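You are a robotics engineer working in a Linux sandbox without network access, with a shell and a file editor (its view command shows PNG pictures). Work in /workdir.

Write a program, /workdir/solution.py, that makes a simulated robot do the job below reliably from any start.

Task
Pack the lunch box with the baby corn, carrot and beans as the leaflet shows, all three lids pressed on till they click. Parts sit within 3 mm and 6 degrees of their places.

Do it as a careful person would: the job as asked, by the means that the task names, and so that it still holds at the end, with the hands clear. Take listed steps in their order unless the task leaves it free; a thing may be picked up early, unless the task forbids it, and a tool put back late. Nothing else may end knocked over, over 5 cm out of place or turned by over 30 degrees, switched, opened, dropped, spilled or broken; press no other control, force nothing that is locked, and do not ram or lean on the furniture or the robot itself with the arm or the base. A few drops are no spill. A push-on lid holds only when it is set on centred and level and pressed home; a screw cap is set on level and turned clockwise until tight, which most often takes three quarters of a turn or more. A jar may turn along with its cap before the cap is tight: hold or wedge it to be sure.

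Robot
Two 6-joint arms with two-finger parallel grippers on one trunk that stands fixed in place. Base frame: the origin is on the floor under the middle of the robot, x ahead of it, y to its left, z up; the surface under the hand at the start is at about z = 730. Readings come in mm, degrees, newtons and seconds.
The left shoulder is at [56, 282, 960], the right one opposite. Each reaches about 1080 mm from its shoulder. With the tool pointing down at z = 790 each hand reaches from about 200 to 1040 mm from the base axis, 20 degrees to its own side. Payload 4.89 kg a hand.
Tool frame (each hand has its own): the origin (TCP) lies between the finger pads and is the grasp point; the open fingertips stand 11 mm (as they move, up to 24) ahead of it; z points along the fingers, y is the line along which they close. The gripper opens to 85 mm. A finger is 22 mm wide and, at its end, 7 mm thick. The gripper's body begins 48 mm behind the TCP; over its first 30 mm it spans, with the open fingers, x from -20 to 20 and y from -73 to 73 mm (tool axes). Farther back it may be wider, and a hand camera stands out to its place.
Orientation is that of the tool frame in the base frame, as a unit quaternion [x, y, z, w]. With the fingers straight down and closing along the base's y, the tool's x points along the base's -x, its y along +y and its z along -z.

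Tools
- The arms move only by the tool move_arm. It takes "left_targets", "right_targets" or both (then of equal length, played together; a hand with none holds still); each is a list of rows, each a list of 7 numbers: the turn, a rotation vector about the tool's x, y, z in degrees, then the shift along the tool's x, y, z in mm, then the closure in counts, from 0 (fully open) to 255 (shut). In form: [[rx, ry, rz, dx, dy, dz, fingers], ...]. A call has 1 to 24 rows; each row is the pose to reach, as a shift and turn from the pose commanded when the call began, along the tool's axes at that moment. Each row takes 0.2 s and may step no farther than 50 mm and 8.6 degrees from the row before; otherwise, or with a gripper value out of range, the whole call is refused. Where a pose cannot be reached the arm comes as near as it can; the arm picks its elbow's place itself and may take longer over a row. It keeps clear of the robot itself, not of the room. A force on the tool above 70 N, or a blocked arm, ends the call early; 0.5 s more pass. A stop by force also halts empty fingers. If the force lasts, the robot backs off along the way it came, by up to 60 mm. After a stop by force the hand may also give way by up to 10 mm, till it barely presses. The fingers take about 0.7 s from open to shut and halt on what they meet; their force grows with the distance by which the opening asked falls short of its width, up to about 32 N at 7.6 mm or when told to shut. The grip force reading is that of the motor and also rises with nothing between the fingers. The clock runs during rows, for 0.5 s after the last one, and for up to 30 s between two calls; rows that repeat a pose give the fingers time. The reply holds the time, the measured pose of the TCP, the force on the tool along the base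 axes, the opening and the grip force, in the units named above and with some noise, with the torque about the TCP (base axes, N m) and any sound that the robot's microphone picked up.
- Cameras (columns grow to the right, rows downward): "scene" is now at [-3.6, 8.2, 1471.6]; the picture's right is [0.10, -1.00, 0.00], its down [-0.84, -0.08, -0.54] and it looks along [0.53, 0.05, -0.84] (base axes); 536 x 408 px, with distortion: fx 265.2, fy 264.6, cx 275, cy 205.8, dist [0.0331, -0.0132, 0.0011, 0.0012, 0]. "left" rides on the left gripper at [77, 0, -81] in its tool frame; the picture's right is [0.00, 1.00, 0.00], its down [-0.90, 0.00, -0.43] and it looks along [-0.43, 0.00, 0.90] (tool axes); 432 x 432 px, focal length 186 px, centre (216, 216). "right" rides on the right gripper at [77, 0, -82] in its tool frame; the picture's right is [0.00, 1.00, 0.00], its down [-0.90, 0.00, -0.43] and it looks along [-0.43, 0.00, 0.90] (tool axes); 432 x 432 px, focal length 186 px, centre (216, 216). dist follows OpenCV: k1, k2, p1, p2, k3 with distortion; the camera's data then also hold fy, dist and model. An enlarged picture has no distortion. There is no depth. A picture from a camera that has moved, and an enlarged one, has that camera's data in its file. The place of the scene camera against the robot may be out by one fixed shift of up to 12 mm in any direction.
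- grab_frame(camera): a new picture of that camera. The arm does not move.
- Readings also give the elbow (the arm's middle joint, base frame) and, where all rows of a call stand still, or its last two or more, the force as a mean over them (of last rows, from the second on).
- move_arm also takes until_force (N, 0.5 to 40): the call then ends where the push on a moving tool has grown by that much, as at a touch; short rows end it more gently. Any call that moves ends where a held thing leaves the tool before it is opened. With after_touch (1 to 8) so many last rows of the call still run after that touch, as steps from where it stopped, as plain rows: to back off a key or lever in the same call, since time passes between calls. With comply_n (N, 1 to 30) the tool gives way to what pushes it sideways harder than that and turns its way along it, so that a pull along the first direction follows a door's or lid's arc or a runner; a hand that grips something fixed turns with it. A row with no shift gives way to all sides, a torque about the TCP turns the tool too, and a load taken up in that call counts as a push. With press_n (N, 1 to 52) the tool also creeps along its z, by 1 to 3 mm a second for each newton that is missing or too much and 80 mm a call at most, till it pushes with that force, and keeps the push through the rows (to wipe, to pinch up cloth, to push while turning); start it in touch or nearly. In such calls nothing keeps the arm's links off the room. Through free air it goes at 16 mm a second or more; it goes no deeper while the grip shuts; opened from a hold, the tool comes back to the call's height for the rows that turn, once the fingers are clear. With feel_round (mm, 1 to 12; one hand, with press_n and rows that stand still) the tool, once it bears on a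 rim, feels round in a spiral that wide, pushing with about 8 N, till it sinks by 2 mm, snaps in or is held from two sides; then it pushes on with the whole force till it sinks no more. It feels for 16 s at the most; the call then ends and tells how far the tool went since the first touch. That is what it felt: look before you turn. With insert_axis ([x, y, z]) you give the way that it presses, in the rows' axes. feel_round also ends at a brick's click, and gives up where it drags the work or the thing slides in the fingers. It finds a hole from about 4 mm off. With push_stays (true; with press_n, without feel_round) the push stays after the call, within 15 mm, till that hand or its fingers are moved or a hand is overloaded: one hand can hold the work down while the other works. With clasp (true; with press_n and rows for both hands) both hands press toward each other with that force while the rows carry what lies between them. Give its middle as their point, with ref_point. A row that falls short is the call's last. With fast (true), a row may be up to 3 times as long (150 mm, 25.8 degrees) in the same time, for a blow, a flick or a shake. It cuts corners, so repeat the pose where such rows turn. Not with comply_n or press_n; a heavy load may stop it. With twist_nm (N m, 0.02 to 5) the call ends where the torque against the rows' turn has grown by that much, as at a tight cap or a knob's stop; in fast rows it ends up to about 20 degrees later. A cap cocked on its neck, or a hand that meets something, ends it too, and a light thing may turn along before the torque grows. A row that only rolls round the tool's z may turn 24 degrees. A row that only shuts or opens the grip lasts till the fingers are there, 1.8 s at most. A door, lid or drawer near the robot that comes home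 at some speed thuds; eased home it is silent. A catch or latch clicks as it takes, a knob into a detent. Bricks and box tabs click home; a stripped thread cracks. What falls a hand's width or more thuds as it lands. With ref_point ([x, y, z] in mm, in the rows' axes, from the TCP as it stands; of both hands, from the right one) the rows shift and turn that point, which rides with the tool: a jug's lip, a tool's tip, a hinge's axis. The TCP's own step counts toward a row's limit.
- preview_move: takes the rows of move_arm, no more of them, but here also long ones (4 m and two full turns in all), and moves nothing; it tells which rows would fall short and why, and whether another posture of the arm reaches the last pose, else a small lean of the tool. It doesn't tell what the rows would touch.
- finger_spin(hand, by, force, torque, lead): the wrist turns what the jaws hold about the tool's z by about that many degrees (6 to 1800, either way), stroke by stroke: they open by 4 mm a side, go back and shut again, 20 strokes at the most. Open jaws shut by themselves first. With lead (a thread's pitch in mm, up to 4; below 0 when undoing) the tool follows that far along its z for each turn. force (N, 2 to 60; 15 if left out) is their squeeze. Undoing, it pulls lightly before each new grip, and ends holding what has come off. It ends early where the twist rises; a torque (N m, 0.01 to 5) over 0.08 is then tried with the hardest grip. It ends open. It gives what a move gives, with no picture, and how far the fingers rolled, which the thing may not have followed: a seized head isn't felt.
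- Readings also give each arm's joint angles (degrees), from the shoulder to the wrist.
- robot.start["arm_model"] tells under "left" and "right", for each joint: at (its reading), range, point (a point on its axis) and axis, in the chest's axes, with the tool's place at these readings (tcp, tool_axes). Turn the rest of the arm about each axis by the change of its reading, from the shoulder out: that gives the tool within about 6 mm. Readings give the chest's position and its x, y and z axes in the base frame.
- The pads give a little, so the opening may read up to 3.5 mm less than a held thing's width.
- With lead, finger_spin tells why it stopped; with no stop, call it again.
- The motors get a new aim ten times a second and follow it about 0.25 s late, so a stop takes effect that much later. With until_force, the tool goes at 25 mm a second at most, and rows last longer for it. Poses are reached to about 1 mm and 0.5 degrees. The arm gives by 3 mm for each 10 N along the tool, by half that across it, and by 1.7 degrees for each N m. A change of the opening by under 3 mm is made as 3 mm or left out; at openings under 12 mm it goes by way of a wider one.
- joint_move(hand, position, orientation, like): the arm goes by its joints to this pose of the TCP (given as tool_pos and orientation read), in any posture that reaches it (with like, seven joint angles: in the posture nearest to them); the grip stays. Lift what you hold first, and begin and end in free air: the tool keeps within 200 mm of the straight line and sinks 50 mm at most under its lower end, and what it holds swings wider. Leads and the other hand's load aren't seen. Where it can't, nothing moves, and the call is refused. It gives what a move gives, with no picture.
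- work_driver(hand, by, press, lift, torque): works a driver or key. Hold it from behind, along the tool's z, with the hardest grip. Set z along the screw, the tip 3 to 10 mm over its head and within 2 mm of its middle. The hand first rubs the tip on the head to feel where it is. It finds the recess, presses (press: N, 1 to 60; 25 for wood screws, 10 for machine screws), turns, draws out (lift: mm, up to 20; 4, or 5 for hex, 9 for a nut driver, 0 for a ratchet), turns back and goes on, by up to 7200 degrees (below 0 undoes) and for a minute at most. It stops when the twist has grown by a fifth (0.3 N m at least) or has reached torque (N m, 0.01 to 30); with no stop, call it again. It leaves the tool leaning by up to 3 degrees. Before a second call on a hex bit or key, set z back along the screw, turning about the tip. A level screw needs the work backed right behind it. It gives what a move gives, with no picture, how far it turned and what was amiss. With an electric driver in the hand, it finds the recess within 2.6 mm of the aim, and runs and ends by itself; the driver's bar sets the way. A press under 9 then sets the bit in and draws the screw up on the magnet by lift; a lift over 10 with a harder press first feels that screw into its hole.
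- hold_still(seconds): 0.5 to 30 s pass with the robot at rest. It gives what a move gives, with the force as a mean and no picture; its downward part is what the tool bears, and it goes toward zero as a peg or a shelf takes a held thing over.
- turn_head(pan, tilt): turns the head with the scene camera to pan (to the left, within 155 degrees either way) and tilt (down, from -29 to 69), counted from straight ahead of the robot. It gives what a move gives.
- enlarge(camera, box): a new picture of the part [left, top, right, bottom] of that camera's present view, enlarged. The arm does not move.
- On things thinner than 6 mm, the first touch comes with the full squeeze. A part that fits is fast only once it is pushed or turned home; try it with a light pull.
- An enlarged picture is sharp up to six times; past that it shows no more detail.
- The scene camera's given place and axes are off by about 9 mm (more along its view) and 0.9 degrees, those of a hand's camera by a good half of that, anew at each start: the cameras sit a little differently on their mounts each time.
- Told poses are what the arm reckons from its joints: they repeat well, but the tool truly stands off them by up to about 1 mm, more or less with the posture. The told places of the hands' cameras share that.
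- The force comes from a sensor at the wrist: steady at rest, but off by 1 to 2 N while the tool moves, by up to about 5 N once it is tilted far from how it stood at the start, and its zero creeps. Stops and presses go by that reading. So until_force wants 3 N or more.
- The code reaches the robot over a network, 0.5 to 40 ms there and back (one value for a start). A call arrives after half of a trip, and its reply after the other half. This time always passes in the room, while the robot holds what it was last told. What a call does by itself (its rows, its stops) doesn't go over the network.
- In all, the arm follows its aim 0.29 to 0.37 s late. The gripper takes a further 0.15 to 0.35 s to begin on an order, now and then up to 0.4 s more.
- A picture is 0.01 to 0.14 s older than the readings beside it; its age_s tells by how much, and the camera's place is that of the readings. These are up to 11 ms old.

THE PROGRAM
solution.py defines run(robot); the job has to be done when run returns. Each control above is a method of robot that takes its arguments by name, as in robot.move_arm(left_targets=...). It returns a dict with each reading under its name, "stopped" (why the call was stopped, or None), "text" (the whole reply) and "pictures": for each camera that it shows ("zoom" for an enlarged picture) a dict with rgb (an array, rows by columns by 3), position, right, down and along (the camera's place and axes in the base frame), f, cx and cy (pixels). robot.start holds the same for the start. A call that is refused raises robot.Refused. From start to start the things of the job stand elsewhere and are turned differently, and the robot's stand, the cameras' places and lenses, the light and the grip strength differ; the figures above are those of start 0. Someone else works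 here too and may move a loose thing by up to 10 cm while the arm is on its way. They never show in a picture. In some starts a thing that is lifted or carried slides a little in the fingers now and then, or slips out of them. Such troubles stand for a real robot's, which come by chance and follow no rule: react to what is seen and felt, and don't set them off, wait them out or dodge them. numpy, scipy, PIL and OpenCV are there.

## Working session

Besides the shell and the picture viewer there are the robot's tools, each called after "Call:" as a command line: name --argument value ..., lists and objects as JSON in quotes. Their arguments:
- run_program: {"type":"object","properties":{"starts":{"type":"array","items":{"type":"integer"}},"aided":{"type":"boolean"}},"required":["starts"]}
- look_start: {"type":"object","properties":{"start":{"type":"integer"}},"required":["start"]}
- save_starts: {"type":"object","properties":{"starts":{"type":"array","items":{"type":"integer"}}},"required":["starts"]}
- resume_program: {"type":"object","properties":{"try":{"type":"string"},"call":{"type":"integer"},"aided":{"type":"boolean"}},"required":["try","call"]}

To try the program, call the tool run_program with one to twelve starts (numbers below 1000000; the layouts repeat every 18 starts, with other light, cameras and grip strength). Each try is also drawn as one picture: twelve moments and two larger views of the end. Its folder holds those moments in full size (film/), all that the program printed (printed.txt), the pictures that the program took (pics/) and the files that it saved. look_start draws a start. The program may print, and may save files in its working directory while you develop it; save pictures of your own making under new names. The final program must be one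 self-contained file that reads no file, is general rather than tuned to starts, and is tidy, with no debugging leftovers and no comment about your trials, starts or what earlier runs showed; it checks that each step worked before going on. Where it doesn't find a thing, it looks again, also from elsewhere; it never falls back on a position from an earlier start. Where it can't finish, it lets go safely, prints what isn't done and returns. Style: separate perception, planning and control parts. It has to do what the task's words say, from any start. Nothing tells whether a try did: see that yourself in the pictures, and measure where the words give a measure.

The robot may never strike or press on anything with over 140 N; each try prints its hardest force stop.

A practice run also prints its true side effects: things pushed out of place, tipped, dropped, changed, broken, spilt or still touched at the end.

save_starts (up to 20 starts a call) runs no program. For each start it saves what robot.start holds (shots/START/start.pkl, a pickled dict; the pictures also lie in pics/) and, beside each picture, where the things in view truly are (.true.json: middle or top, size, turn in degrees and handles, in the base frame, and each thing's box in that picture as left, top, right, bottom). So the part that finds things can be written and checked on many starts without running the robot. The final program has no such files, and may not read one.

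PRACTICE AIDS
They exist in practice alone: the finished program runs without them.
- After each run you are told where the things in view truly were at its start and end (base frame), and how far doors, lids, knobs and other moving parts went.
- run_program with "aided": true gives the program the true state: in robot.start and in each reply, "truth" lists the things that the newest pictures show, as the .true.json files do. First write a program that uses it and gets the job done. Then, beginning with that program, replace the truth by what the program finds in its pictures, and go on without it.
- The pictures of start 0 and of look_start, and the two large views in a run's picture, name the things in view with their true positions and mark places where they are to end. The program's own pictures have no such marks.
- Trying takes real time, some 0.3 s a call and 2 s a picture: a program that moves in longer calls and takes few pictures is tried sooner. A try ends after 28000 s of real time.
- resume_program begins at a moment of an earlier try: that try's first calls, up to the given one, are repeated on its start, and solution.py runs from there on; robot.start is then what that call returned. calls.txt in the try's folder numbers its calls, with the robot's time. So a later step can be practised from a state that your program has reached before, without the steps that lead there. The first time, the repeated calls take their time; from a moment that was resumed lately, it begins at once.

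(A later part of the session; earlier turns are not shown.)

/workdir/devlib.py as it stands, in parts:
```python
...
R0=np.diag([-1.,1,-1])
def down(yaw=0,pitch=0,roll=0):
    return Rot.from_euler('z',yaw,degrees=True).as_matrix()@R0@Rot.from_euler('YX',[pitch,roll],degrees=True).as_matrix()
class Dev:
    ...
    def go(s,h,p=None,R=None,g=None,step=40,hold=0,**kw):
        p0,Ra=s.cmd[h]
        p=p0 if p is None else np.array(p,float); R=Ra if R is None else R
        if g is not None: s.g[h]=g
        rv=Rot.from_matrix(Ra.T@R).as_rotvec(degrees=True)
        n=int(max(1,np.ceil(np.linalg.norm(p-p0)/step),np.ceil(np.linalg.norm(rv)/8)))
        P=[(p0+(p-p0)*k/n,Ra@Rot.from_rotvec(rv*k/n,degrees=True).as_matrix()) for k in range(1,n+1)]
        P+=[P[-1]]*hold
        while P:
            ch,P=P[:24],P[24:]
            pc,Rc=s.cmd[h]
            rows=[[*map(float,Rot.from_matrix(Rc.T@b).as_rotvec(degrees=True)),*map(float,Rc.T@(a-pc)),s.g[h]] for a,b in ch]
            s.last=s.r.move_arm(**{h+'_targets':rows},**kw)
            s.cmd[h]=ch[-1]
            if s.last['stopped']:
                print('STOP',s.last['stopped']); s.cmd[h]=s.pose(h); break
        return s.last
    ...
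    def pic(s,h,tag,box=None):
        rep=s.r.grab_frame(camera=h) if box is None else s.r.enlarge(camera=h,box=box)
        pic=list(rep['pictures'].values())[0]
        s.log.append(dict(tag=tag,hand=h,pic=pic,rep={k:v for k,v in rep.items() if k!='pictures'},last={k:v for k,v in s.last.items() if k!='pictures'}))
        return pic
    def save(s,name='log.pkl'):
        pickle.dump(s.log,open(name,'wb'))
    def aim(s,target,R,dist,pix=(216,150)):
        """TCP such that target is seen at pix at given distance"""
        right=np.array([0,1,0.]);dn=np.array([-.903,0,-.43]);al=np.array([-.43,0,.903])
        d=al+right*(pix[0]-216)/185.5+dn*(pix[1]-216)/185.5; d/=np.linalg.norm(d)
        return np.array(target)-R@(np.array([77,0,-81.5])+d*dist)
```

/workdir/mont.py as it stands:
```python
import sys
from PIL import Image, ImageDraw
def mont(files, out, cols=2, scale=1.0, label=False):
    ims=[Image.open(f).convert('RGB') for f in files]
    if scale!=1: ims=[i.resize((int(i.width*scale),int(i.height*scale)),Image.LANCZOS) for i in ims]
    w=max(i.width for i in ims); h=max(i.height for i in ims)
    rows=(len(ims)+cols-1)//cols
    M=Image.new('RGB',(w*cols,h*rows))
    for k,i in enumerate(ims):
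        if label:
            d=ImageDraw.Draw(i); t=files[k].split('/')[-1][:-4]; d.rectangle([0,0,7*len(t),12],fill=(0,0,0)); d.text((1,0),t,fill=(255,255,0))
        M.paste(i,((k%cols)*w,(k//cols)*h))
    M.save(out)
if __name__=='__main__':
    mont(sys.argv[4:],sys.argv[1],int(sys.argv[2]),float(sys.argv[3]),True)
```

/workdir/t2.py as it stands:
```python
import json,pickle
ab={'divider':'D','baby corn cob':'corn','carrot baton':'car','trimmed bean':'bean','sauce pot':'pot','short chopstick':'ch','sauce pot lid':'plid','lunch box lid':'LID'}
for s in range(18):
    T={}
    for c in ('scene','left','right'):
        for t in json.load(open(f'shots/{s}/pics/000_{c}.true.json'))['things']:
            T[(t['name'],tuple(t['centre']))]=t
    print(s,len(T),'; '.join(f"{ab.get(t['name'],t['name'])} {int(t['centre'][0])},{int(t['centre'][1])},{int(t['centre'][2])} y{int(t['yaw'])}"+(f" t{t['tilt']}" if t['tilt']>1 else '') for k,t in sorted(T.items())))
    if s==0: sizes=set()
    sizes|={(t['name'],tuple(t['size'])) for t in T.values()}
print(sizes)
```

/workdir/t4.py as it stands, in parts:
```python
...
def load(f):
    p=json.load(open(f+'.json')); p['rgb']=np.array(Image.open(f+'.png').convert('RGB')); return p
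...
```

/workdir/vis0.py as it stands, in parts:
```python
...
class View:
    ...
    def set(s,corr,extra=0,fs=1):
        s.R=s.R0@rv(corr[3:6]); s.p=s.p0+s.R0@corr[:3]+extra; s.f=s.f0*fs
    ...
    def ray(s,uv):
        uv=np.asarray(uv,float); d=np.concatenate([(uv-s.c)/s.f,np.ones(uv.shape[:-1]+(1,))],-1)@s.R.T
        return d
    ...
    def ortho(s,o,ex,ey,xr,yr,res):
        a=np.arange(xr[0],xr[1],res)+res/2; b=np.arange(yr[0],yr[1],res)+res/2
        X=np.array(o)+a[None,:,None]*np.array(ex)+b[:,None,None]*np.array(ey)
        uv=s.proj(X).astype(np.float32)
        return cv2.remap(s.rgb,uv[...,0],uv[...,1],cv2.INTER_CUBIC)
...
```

View /workdir/tmp/a.png

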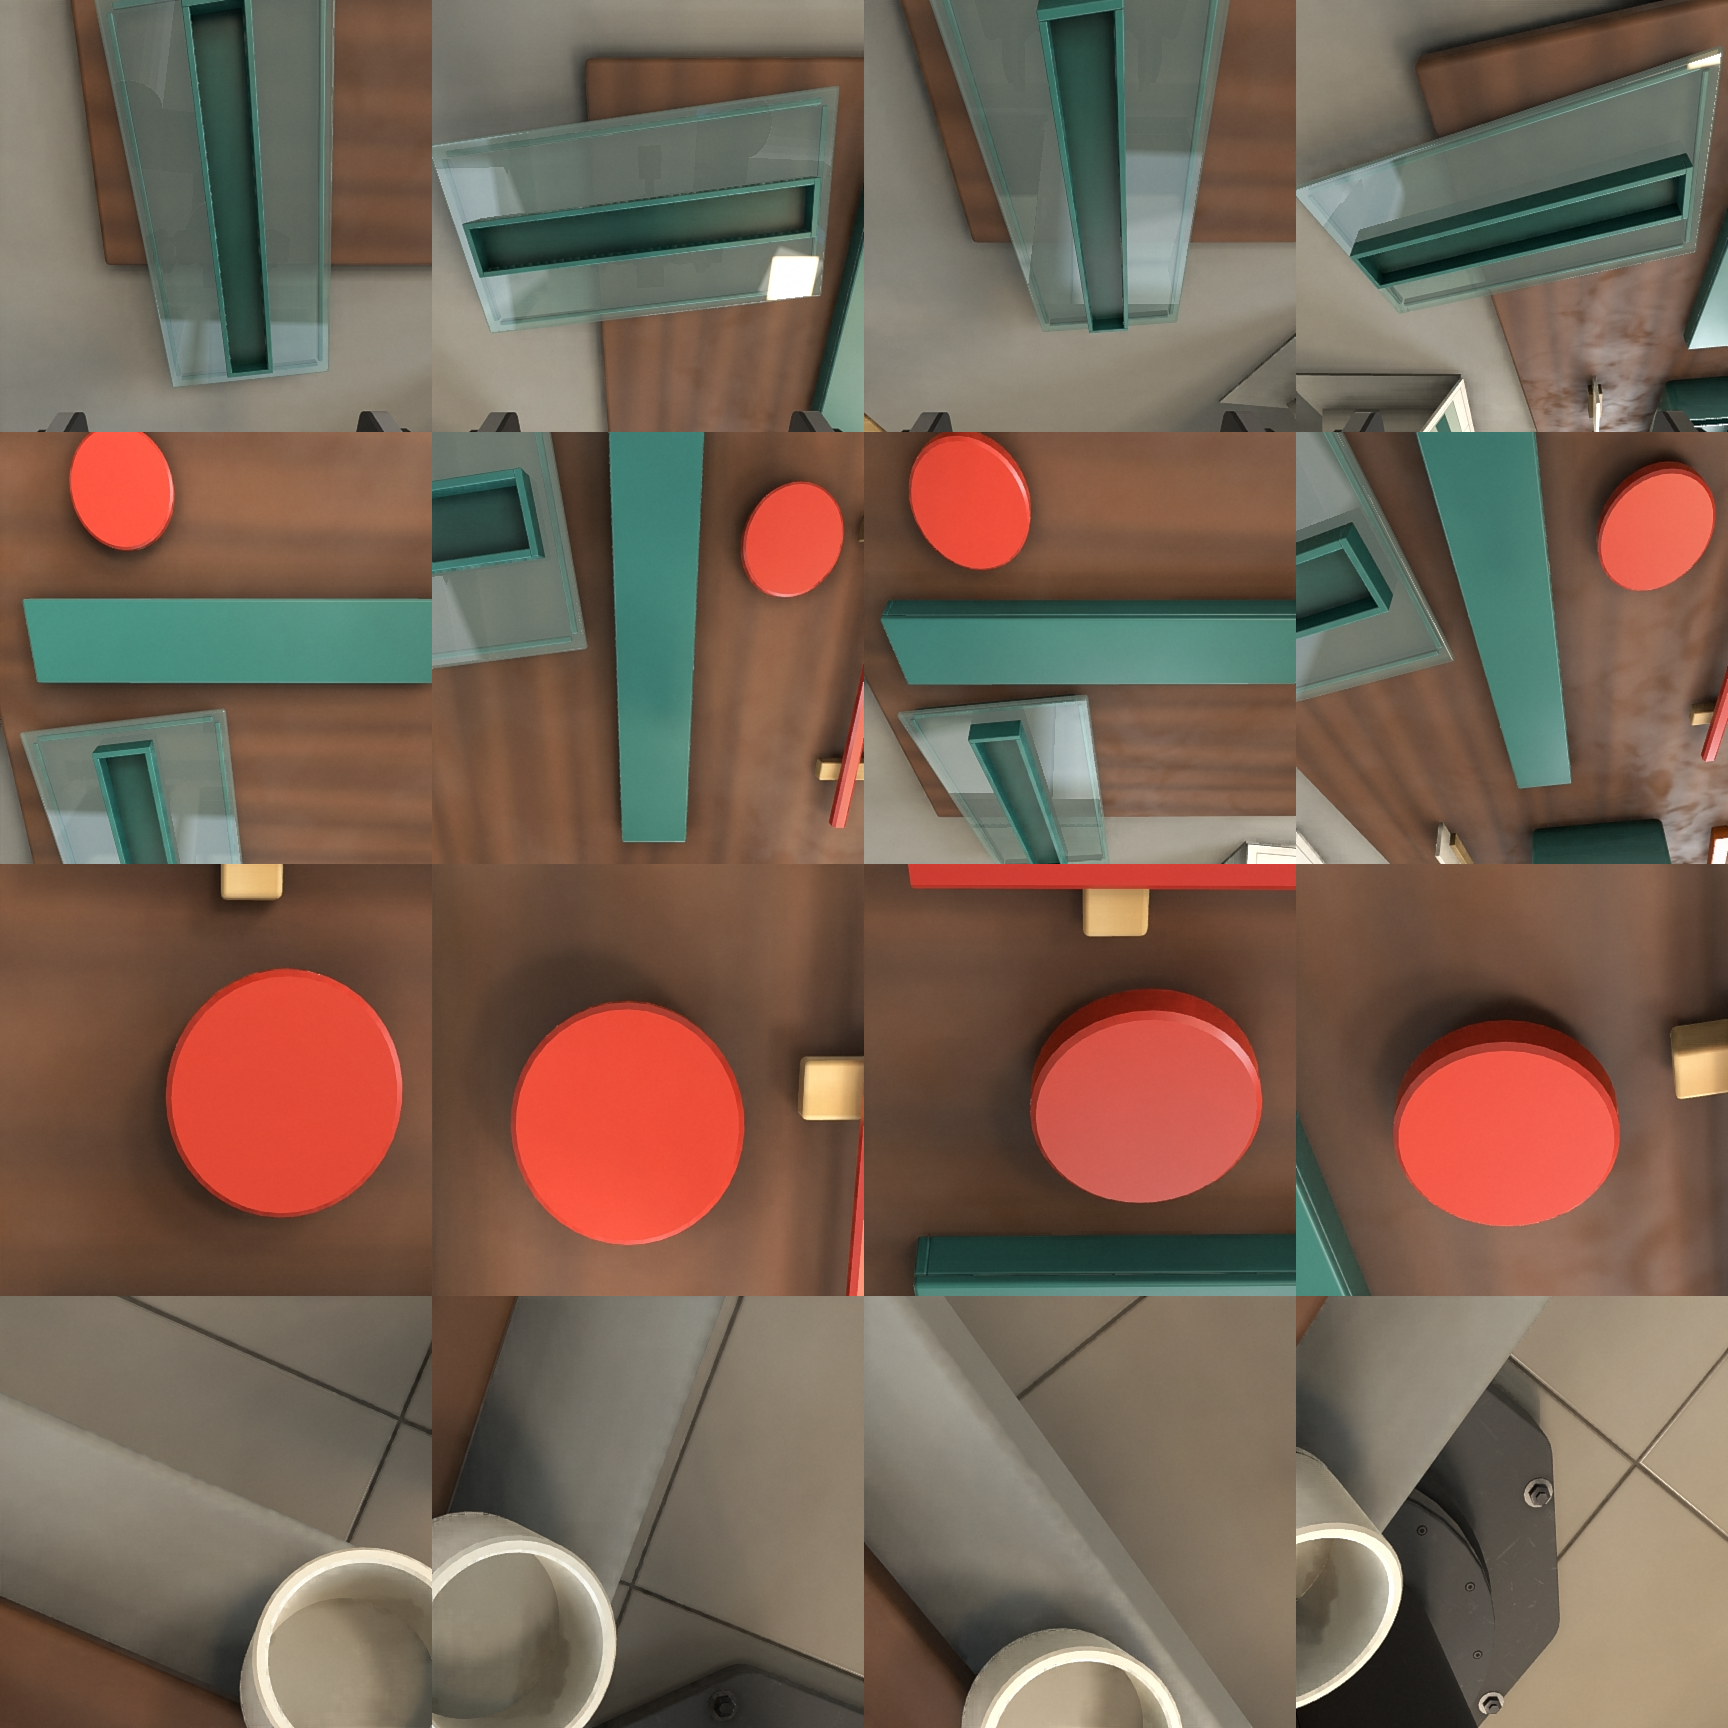

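View /workdir/tmp/b.png

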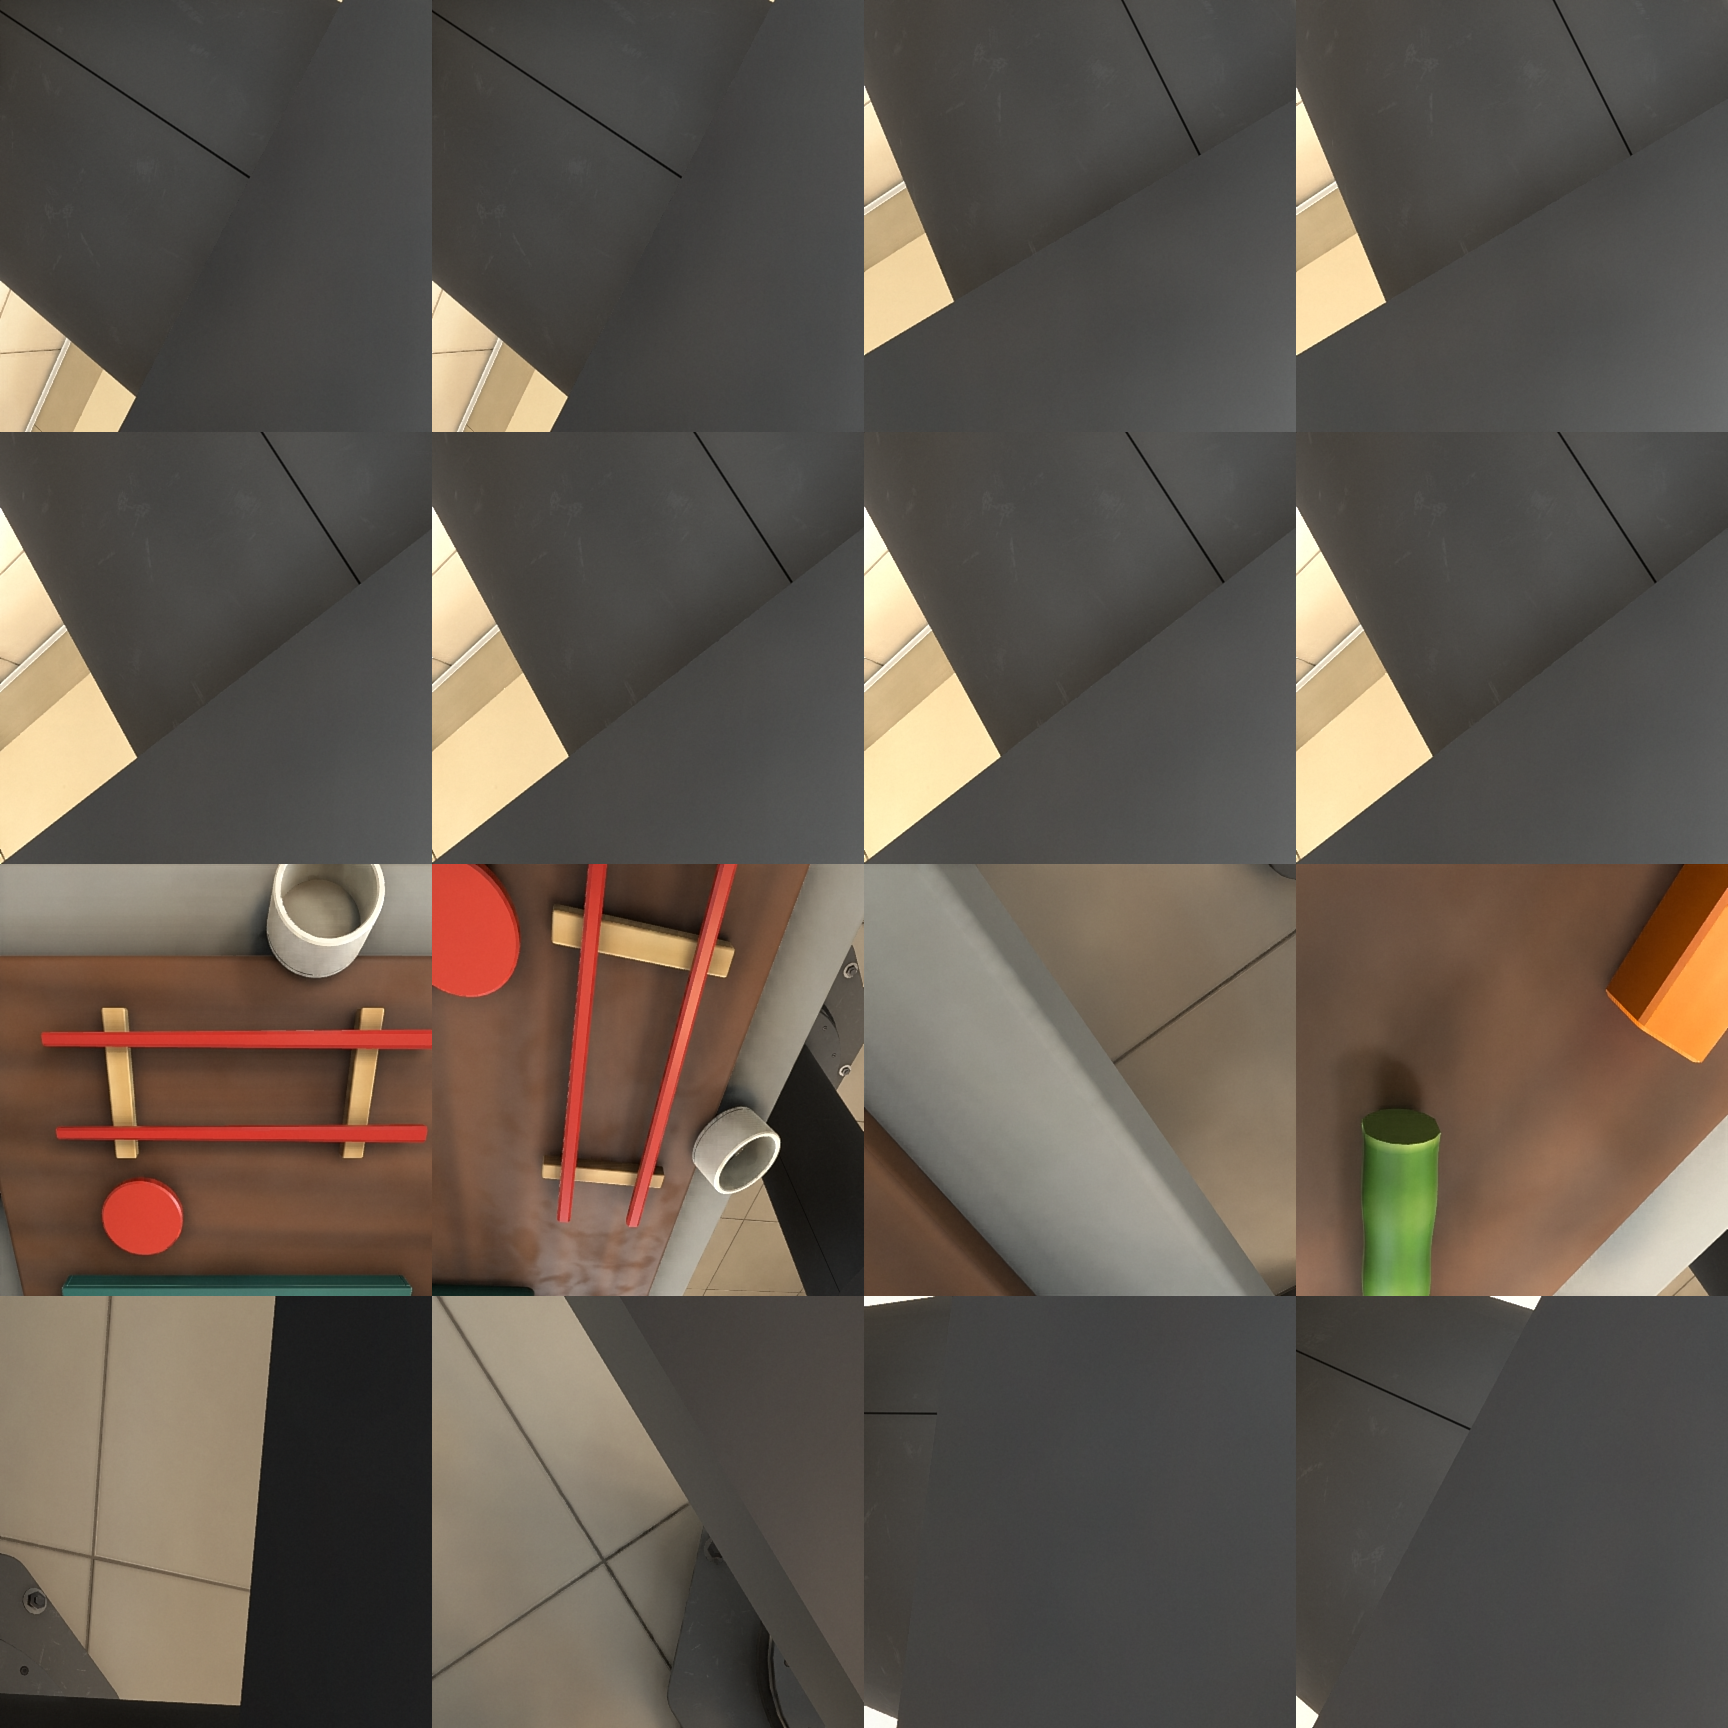

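```bash
cd /workdir; cat > t6.py <<'EOF'
import pickle
L=pickle.load(open('runs/006_start0/log.pkl','rb'))
base=set(L[0]['last'])
for e in L[50:66]:
    l=e['last']; print(e['tag'],l['right_tool_pos'],l['right_joint angles'],l['stopped'],{k:l[k] for k in l if k not in base and 'allow' not in k})
EOF
python3 t6.py | cut -c1-420
```

```text
plid [441.5, -369.3, 883.5] [-32.3, -5.7, 0.0, 139.0, 121.0, 62.3, -115.6] None {'left_mean force': [-0.02, 0.19, 0.62], 'right_mean force': [0.4, 0.59, 0.11]}
chop [435.1, -304.7, 879.3] [-2.9, -3.0, 0.0, 135.3, 132.5, 89.9, -3.2] None {'left_mean force': [-0.12, 0.22, 0.4], 'right_mean force': [0.17, -0.09, 0.26]}
chop [379.1, -249.6, 879.2] [6.3, -7.9, 0.0, 139.6, 132.1, 90.0, -83.8] None {'left_mean force': [-0.08, 0.2, 0.43], 'right_mean force': [-0.7, -0.29, 0.08]}
chop [367.9, -291.1, 887.2] [-7.3, -23.6, 0.0, 159.1, 158.1, 82.2, -29.1] None {}
chop [385.9, -300.5, 886.6] [-17.3, -7.8, 0.0, 136.6, 111.7, 71.4, -121.1] None {'left_mean force': [-0.19, 0.21, 0.34], 'right_mean force': [1.74, -0.46, 0.08]}
pot [360.2, -263.5, 867.7] [8.7, -6.2, 0.0, 138.9, 127.6, 95.9, -13.2] None {'left_mean force': [-0.2, 0.27, 0.14], 'right_mean force': [0.0, 0.19, 0.95]}
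pot [287.5, -232.9, 869.6] [16.9, -13.8, 0.0, 143.9, 124.1, 95.0, -95.2] None {'left_mean force': [-0.21, 0.26, 0.14], 'right_mean force': [-0.06, -0.26, 0.88]}
pot [293.2, -269.7, 880.5] [-3.3, -37.5, 0.0, 158.5, 132.7, 83.0, -56.5] None {}
pot [312.9, -269.9, 878.5] [-0.9, -5.9, 0.0, 134.3, 102.9, 85.2, -130.1] None {'left_mean force': [-0.12, 0.01, 0.24], 'right_mean force': [2.48, -0.61, -0.03]}
div [361.9, 90.0, 757.9] [49.1, 40.3, 0.0, 92.7, 115.2, 96.8, -2.9] None {'left_mean force': [-0.11, -0.14, 0.19], 'right_mean force': [-8.08, -7.27, 10.34]}
div [287.6, 82.3, 766.0] [54.0, 35.2, 0.0, 100.7, 118.2, 95.5, -87.5] None {'left_mean force': [-0.27, 0.3, 0.09], 'right_mean force': [0.01, -0.13, 1.07]}
div [324.2, 41.2, 787.4] [47.7, 25.1, 0.0, 126.4, 164.5, 94.5, -6.6] None {'left_mean force': [-0.26, 0.34, 0.13], 'right_mean force': [-1.19, 0.66, 0.77]}
div [343.7, 41.7, 784.7] [35.2, 30.4, 0.0, 108.1, 120.2, 70.8, -96.0] None {'left_mean force': [-0.25, 0.29, 0.12], 'right_mean force': [2.62, -1.08, -0.21]}
carrot [209.2, -56.3, 811.3] [51.1, 13.3, 0.0, 127.4, 124.9, 95.1, -5.3] None {}
carrot [208.5, -56.3, 811.0] [51.2, 13.3, 0.0, 127.4, 124.9, 95.1, -5.3] None {}
carrot [208.7, -56.3, 811.0] [51.1, 13.3, 0.0, 127.4, 124.9, 95.1, -5.4] None {}
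```

```bash
cd /workdir; python3 -c "
import pickle
L=pickle.load(open('runs/006_start0/log.pkl','rb'))
for i in (53,59,63):
    print([l for l in L[i]['last']['text'].split('\n') if not l.startswith(('left_','chest','head','right_el','right_gr','right_jo'))])
"
cat > t7.py <<'EOF'
from vis0 import *
from PIL import Image
L=pickle.load(open('runs/006_start0/log.pkl','rb'))
corr=np.array([-1.732, 1.418, -1.244, -0.246, -0.101, 0.178])
V=[View(e['pic'],corr) for e in L if e['tag'].startswith('leaf')]
T=[e['tag'] for e in L if e['tag'].startswith('leaf')]
sift=cv2.SIFT_create(); F=[sift.detectAndCompute(cv2.cvtColor(v.rgb,cv2.COLOR_RGB2GRAY),None) for v in V]
pts=[]
for i in range(len(V)):
  for j in range(i):
    if T[i]==T[j] or np.linalg.norm(V[i].p-V[j].p)>140 or len(F[i][0])<3 or len(F[j][0])<3: continue
    for m,n in cv2.BFMatcher().knnMatch(F[i][1],F[j][1],k=2):
        if m.distance<.6*n.distance:
            a=V[i].ray(np.array(F[i][0][m.queryIdx].pt));b=V[j].ray(np.array(F[j][0][m.trainIdx].pt))
            t=np.linalg.lstsq(np.c_[a,-b],V[j].p-V[i].p,rcond=None)[0]; A=V[i].p+a*t[0];B=V[j].p+b*t[1]
            if np.linalg.norm(A-B)<.8 and abs((A-[788,272,732])@[-0.855,0.1446,0.4974])<25: pts.append((A+B)/2)
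pts=np.array(pts)
for th in (8,4,2,1):
    c=pts.mean(0); N=np.linalg.svd(pts-c)[2][2]; pts=pts[abs((pts-c)@N)<th]
N*=np.sign(N[2]); print(len(pts),c,N)
ex=np.cross([0,0,1],N); ex/=np.linalg.norm(ex); ey=-np.cross(N,ex)
for t in dict.fromkeys(T):
    vs=[v for v,u in zip(V,T) if u==t]
    d=vs[0].R@np.array([0,(150-216)/185.5,1]); o=vs[0].p+d*((c-vs[0].p)@N)/(d@N)
    acc=0;w=0
    for v in vs:
        im=v.ortho(o,ex,ey,(-60,60),(-55,55),.125).astype(float); m=cv2.erode((im.sum(2)>0).astype(np.uint8),np.ones((7,7)))[...,None]
        acc=acc+im*m; w=w+m
    Image.fromarray((acc/np.maximum(w,1)).astype(np.uint8)).save(f'tmp/{t}.png')
EOF
python3 t7.py; python3 mont.py tmp/a.png 2 0.85 tmp/leaf{3,4,6,9}.png
```

```text
['clock: 77.5', 'right_tool_pos: [367.9, -291.1, 887.2]', 'right_orientation: [-0.198, 0.958, 0.003, 0.207]', 'right_ft_force: [-2.2, 1.8, 1.4]', 'right_torque: [-0.23, -0.23, -0.16]', "right hand out of reach, approached as far as the arm can: row 10 (row 10: the arm would meet the robot's body; short by 5.0 mm and 8.0 degrees)", "right joints allow a turn about the tool's z of: [200.0, -140.0]"]
['clock: 96.5', 'right_tool_pos: [361.9, 90.0, 757.9]', 'right_orientation: [-0.44, 0.883, -0.113, -0.118]', 'right_ft_force: [-9.0, -8.1, 10.9]', 'right_mean force: [-8.08, -7.27, 10.34]', 'right_torque: [0.25, 0.42, 0.49]', "right joints allow a turn about the tool's z of: [170.0, -170.0]"]
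['clock: 109.7', 'right_tool_pos: [209.2, -56.3, 811.3]', 'right_orientation: [-0.473, 0.869, -0.094, -0.109]', 'right_ft_force: [0.3, 0.3, 0.9]', 'right_torque: [0.0, 0.06, -0.01]', "right hand out of reach, approached as far as the arm can: row 11 (row 11: the arm would meet the robot's body; short by 11.0 mm and 5.0 degrees)", "right joints allow a turn about the tool's z of: [150.0, -10.0]"]
1831 [836.24092123  69.36841499 844.85023034] [-0.85173783  0.15924674  0.49918248]
```

View /workdir/tmp/a.png

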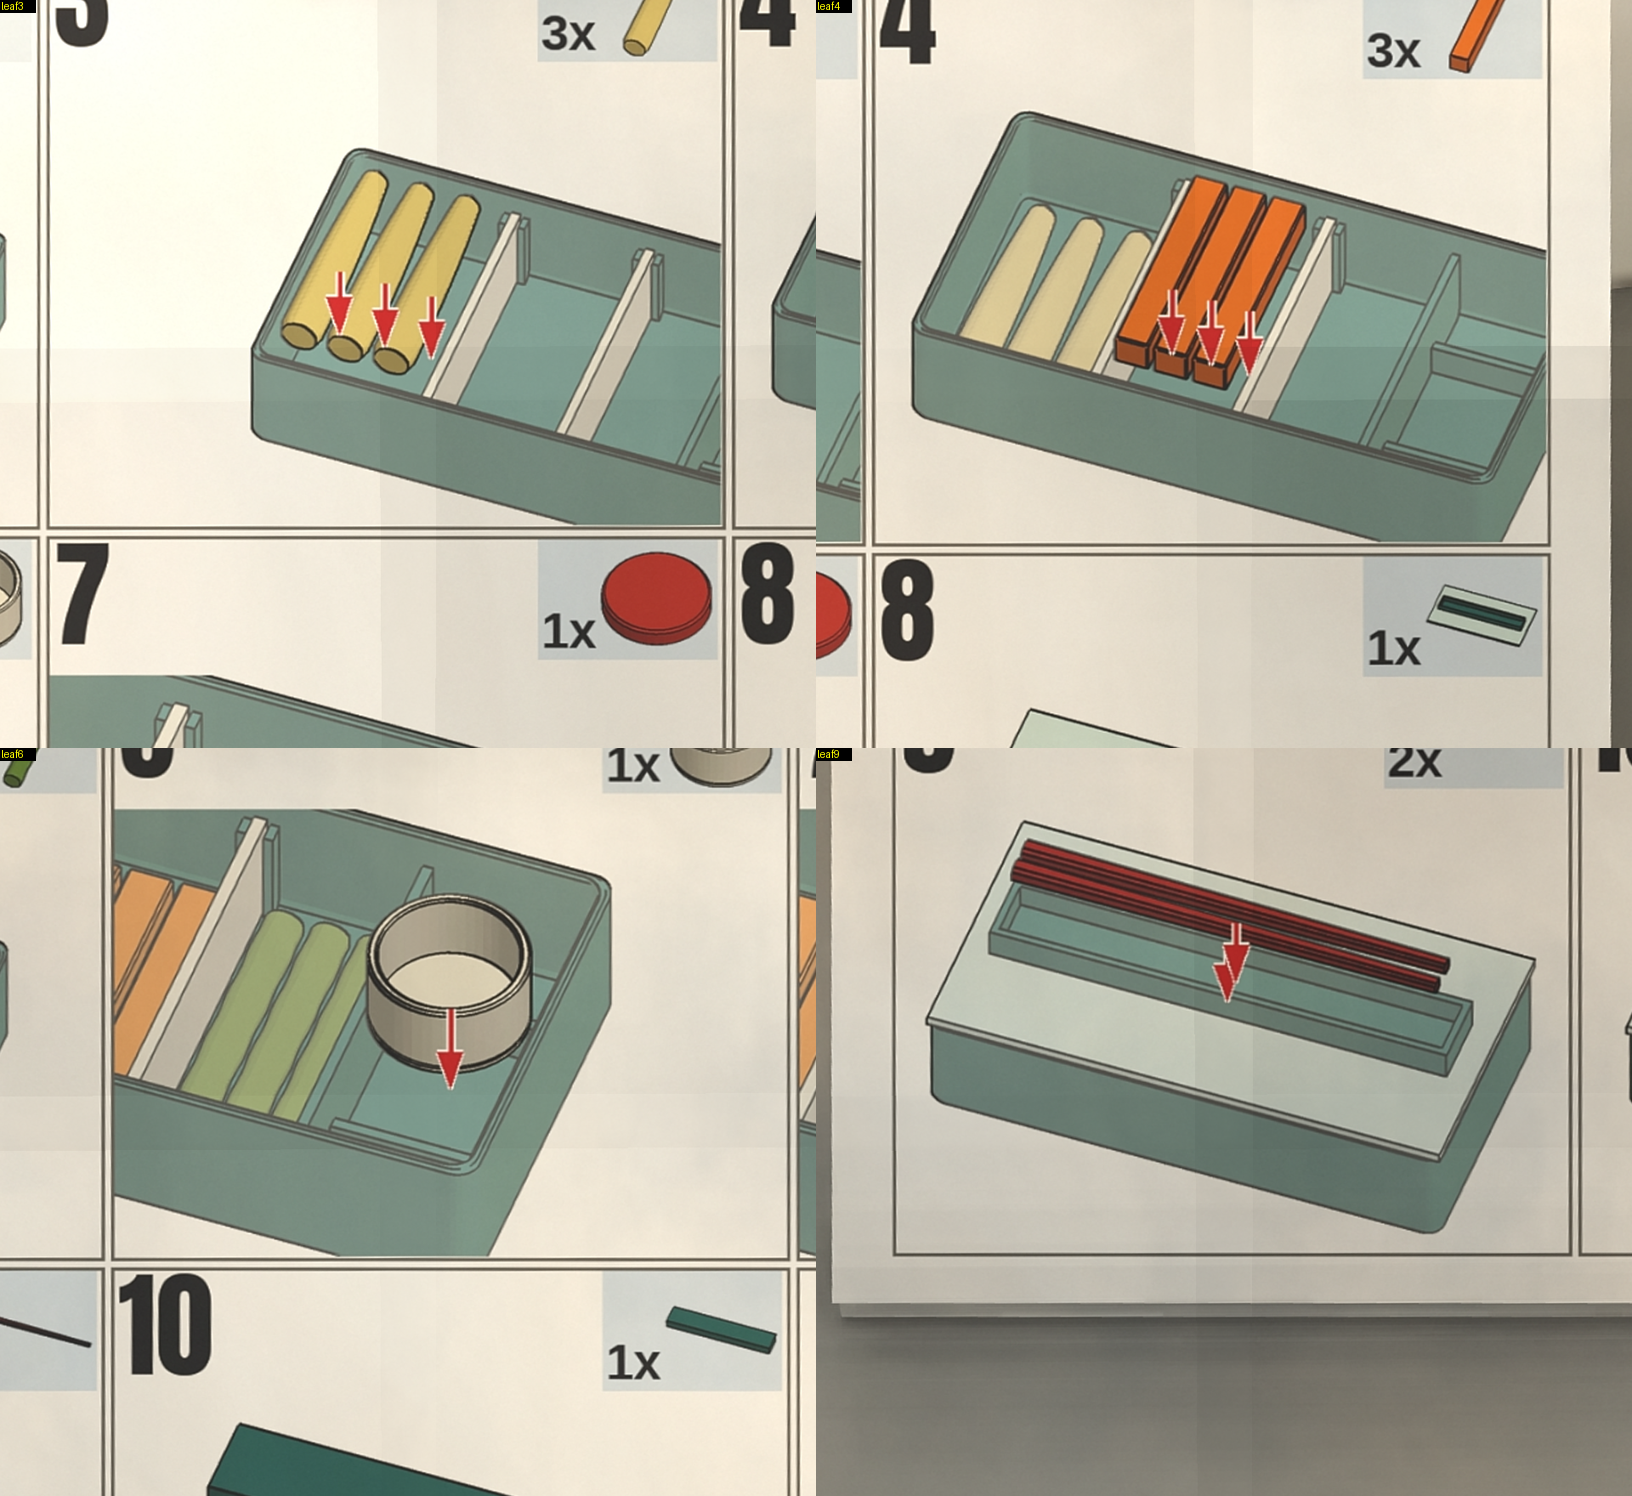

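```bash
cd /workdir
python3 - <<'EOF'
s=open('devlib.py').read()
s=s.replace("if s.last['stopped']:\n                print('STOP',s.last['stopped']);","if s.last['stopped'] or 'out of reach' in s.last['text']:\n                print('STOP',s.last['stopped'],[l for l in s.last['text'].split('\\n') if 'reach' in l]);")
open('devlib.py','w').write(s)
EOF
cat > exp2.py <<'EOF'
def run(robot):
    D=Dev(robot); h='right'
    D.go('left',[450,450,1050])
    for yaw,pitch,c in [(0,0,[520,0,765]),(0,0,[425,0,765]),(90,0,[520,0,765]),(90,0,[425,0,765]),(0,-30,[520,0,765]),(0,0,[473,-95,760]),(90,0,[473,-95,760]),(-90,-25,[473,-95,760])]:
        R=down(yaw,pitch); D.go(h,D.aim(c,R,180),R,hold=2); D.pic(h,'boxd',[156,90,276,210])
    for tag,c,size in [('pot',[319,-265,748],70),('div',[597,-95,757],120),('carrot',[367,-61,748],100),('bean',[360,41,747],100),('corn',[542,195,749],100),('cover',[512,-280,750],230),('lid',[646,-342,755],290)]:
        for yaw,pitch,roll in [(0,0,0),(90,0,0),(0,20,0) if c[0]<450 else (0,-35,0),(90,-30,0)]:
            R=down(yaw,pitch,roll); d=210
            D.go(h,D.aim(c,R,d),R,hold=2)
            s=int(max(36,size/2*200/d))
            D.pic(h,tag,[216-s,150-s,216+s,150+s])
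    D.save()
EOF
cat devlib.py exp2.py > solution.py
```

```text
(no output)
```

Call:
run_program --starts '[0]' --aided true

```text
start 0: the program ran to its end; ended at 124 s after 74 calls; force stops 0; side effects: none; picture: runs/007_start0/film.png
truly, at the start (base frame, mm): divider middle [597.0, 55.0, 757.0], turned 0.0 degrees; divider middle [597.0, -95.0, 757.0], turned 0.0 degrees; baby corn cob middle [404.0, 251.0, 749.0], turned -67.0 degrees; carrot baton middle [475.0, 290.0, 748.0], turned 63.0 degrees; trimmed bean middle [585.0, 401.0, 735.0], turned 0.0 degrees; baby corn cob middle [542.0, 195.0, 749.0], turned 171.0 degrees; carrot baton middle [361.0, 390.0, 745.0], turned 76.0 degrees; trimmed bean middle [360.0, 41.0, 747.0], turned -57.0 degrees; baby corn cob middle [672.0, 286.0, 749.0], turned 27.0 degrees; carrot baton middle [367.0, -61.0, 748.0], turned -82.0 degrees; trimmed bean middle [455.0, 382.0, 747.0], turned -128.0 degrees; sauce pot middle [319.0, -265.0, 748.0], turned -138.0 degrees; short chopstick middle [365.0, -295.0, 754.0], turned -90.0 degrees; short chopstick middle [405.0, -295.0, 754.0], turned -90.0 degrees; sauce pot lid middle [449.0, -344.0, 748.0], turned 179.0 degrees; lunch box lid middle [646.0, -342.0, 752.0], turned 7.0 degrees
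truly, at the end (base frame, mm): divider middle [597.0, 55.0, 757.0], turned 0.0 degrees; divider middle [597.0, -95.0, 757.0], turned 0.0 degrees; baby corn cob middle [404.0, 251.0, 749.0], turned -67.0 degrees; carrot baton middle [475.0, 290.0, 748.0], turned 63.0 degrees; trimmed bean middle [585.0, 401.0, 735.0], turned 0.0 degrees; baby corn cob middle [542.0, 195.0, 749.0], turned 171.0 degrees; carrot baton middle [361.0, 390.0, 745.0], turned 76.0 degrees; trimmed bean middle [360.0, 41.0, 747.0], turned -57.0 degrees; baby corn cob middle [672.0, 286.0, 749.0], turned 27.0 degrees; carrot baton middle [367.0, -61.0, 748.0], turned -82.0 degrees; trimmed bean middle [455.0, 382.0, 747.0], turned -128.0 degrees; sauce pot middle [319.0, -265.0, 748.0], turned -138.0 degrees; short chopstick middle [365.0, -295.0, 754.0], turned -90.0 degrees; short chopstick middle [405.0, -295.0, 754.0], turned -90.0 degrees; sauce pot lid middle [449.0, -344.0, 748.0], turned 179.0 degrees; lunch box lid middle [646.0, -342.0, 752.0], turned 7.0 degrees
```

```bash
cd /workdir; cat >> vis0.py <<'EOF'
from PIL import Image
def grid(ims,cols,out,scale=1):
    h=max(i.shape[0] for i in ims); w=max(i.shape[1] for i in ims)
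    ims=[np.pad(i,((0,h-i.shape[0]),(0,w-i.shape[1]),(0,0))) for i in ims]
    while len(ims)%cols: ims.append(ims[0]*0)
    M=np.vstack([np.hstack(ims[i:i+cols]) for i in range(0,len(ims),cols)])
    if scale!=1: M=cv2.resize(M,None,fx=scale,fy=scale,interpolation=cv2.INTER_AREA if scale<1 else cv2.INTER_CUBIC)
    Image.fromarray(M).save(out)
RC=np.array([[0,1,0],[-.9026,0,-.4305],[-.4305,0,.9026]]).T
def view0(e):
    v=View(e['pic']); d=v.p0-v.R0@RC.T@np.array([77,0,-81.5])-np.array(e['last']['right_tool_pos'])
    v.set(np.array([-1.732, 1.418, -1.244, -0.246, -0.101, 0.178]),-.717*d); return v
EOF
python3 -c "
from vis0 import *
L=pickle.load(open('runs/007_start0/log.pkl','rb'))
I=lambda t:[e['pic']['rgb'] for e in L if e['tag']==t]
b=I('boxd')
grid([b[0],b[4],b[5],b[7]]+I('pot')[::3]+I('div')[2:]+I('bean')[:1]+I('carrot')[:1]+I('corn')[::3],4,'tmp/b.png',.9)
"
```

```text
(no output)
```

View /workdir/tmp/b.png

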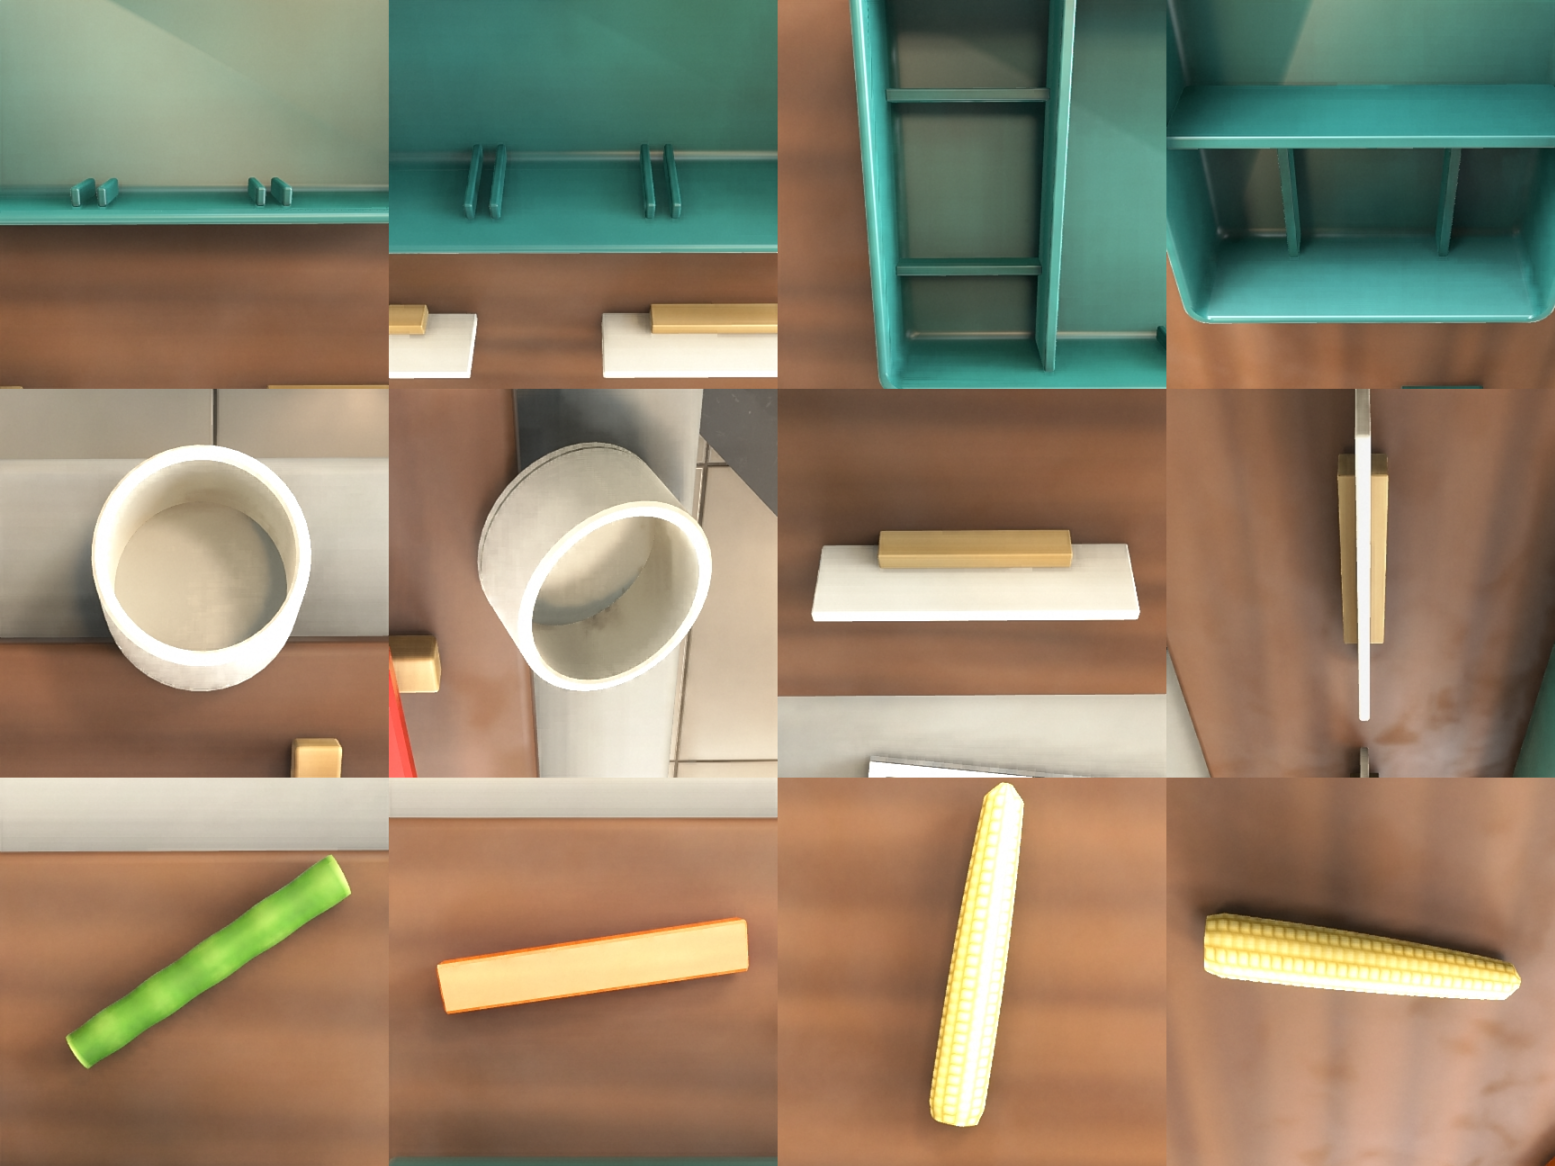

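```bash
cd /workdir; cat >> vis0.py <<'EOF'
def og(v,o,ex,ey,xr,yr,res,step=5,gain=1.0):
    im=np.clip(v.ortho(o,ex,ey,xr,yr,res)*gain,0,255).astype(np.uint8)
    for a in range(int(np.ceil(xr[0]/step))*step,int(xr[1]),step):
        for b in range(int(np.ceil(yr[0]/step))*step,int(yr[1]),step):
            u,w=int(round((a-xr[0])/res)),int(round((b-yr[0])/res))
            im[max(w-1,0):w+1,max(u-1,0):u+1]=(255,0,255) if (a%10==0 and b%10==0) else (255,255,0)
            if a%10==0 and b<yr[0]+step: cv2.putText(im,str(a),(u-8,12),0,.4,(255,255,255))
            if b%10==0 and a<xr[0]+step: cv2.putText(im,str(b),(0,w+4),0,.4,(255,255,255))
    return im
EOF
python3 -c "
from vis0 import *
L=pickle.load(open('runs/007_start0/log.pkl','rb'))
V=[view0(e) for e in L]
c=np.array([473.3,-20.3,742])
X,Y,Z=np.eye(3)
a=og(V[4],c+50*X,Y,-Z,(-25,65),(-50,5),.12,gain=1.5)
b=og(V[0],c+33*Z,Y,X,(-25,65),(20,60),.12)
d=og(V[6],c+23*Z,X,Y,(-45,45),(-108,-45),.12,gain=1.4)
e=og(V[7],c-100*Y,X,-Z,(-45,45),(-50,5),.12,gain=1.3)
grid([a,b,d,e],2,'tmp/a.png')
"
```

```text
(no output)
```

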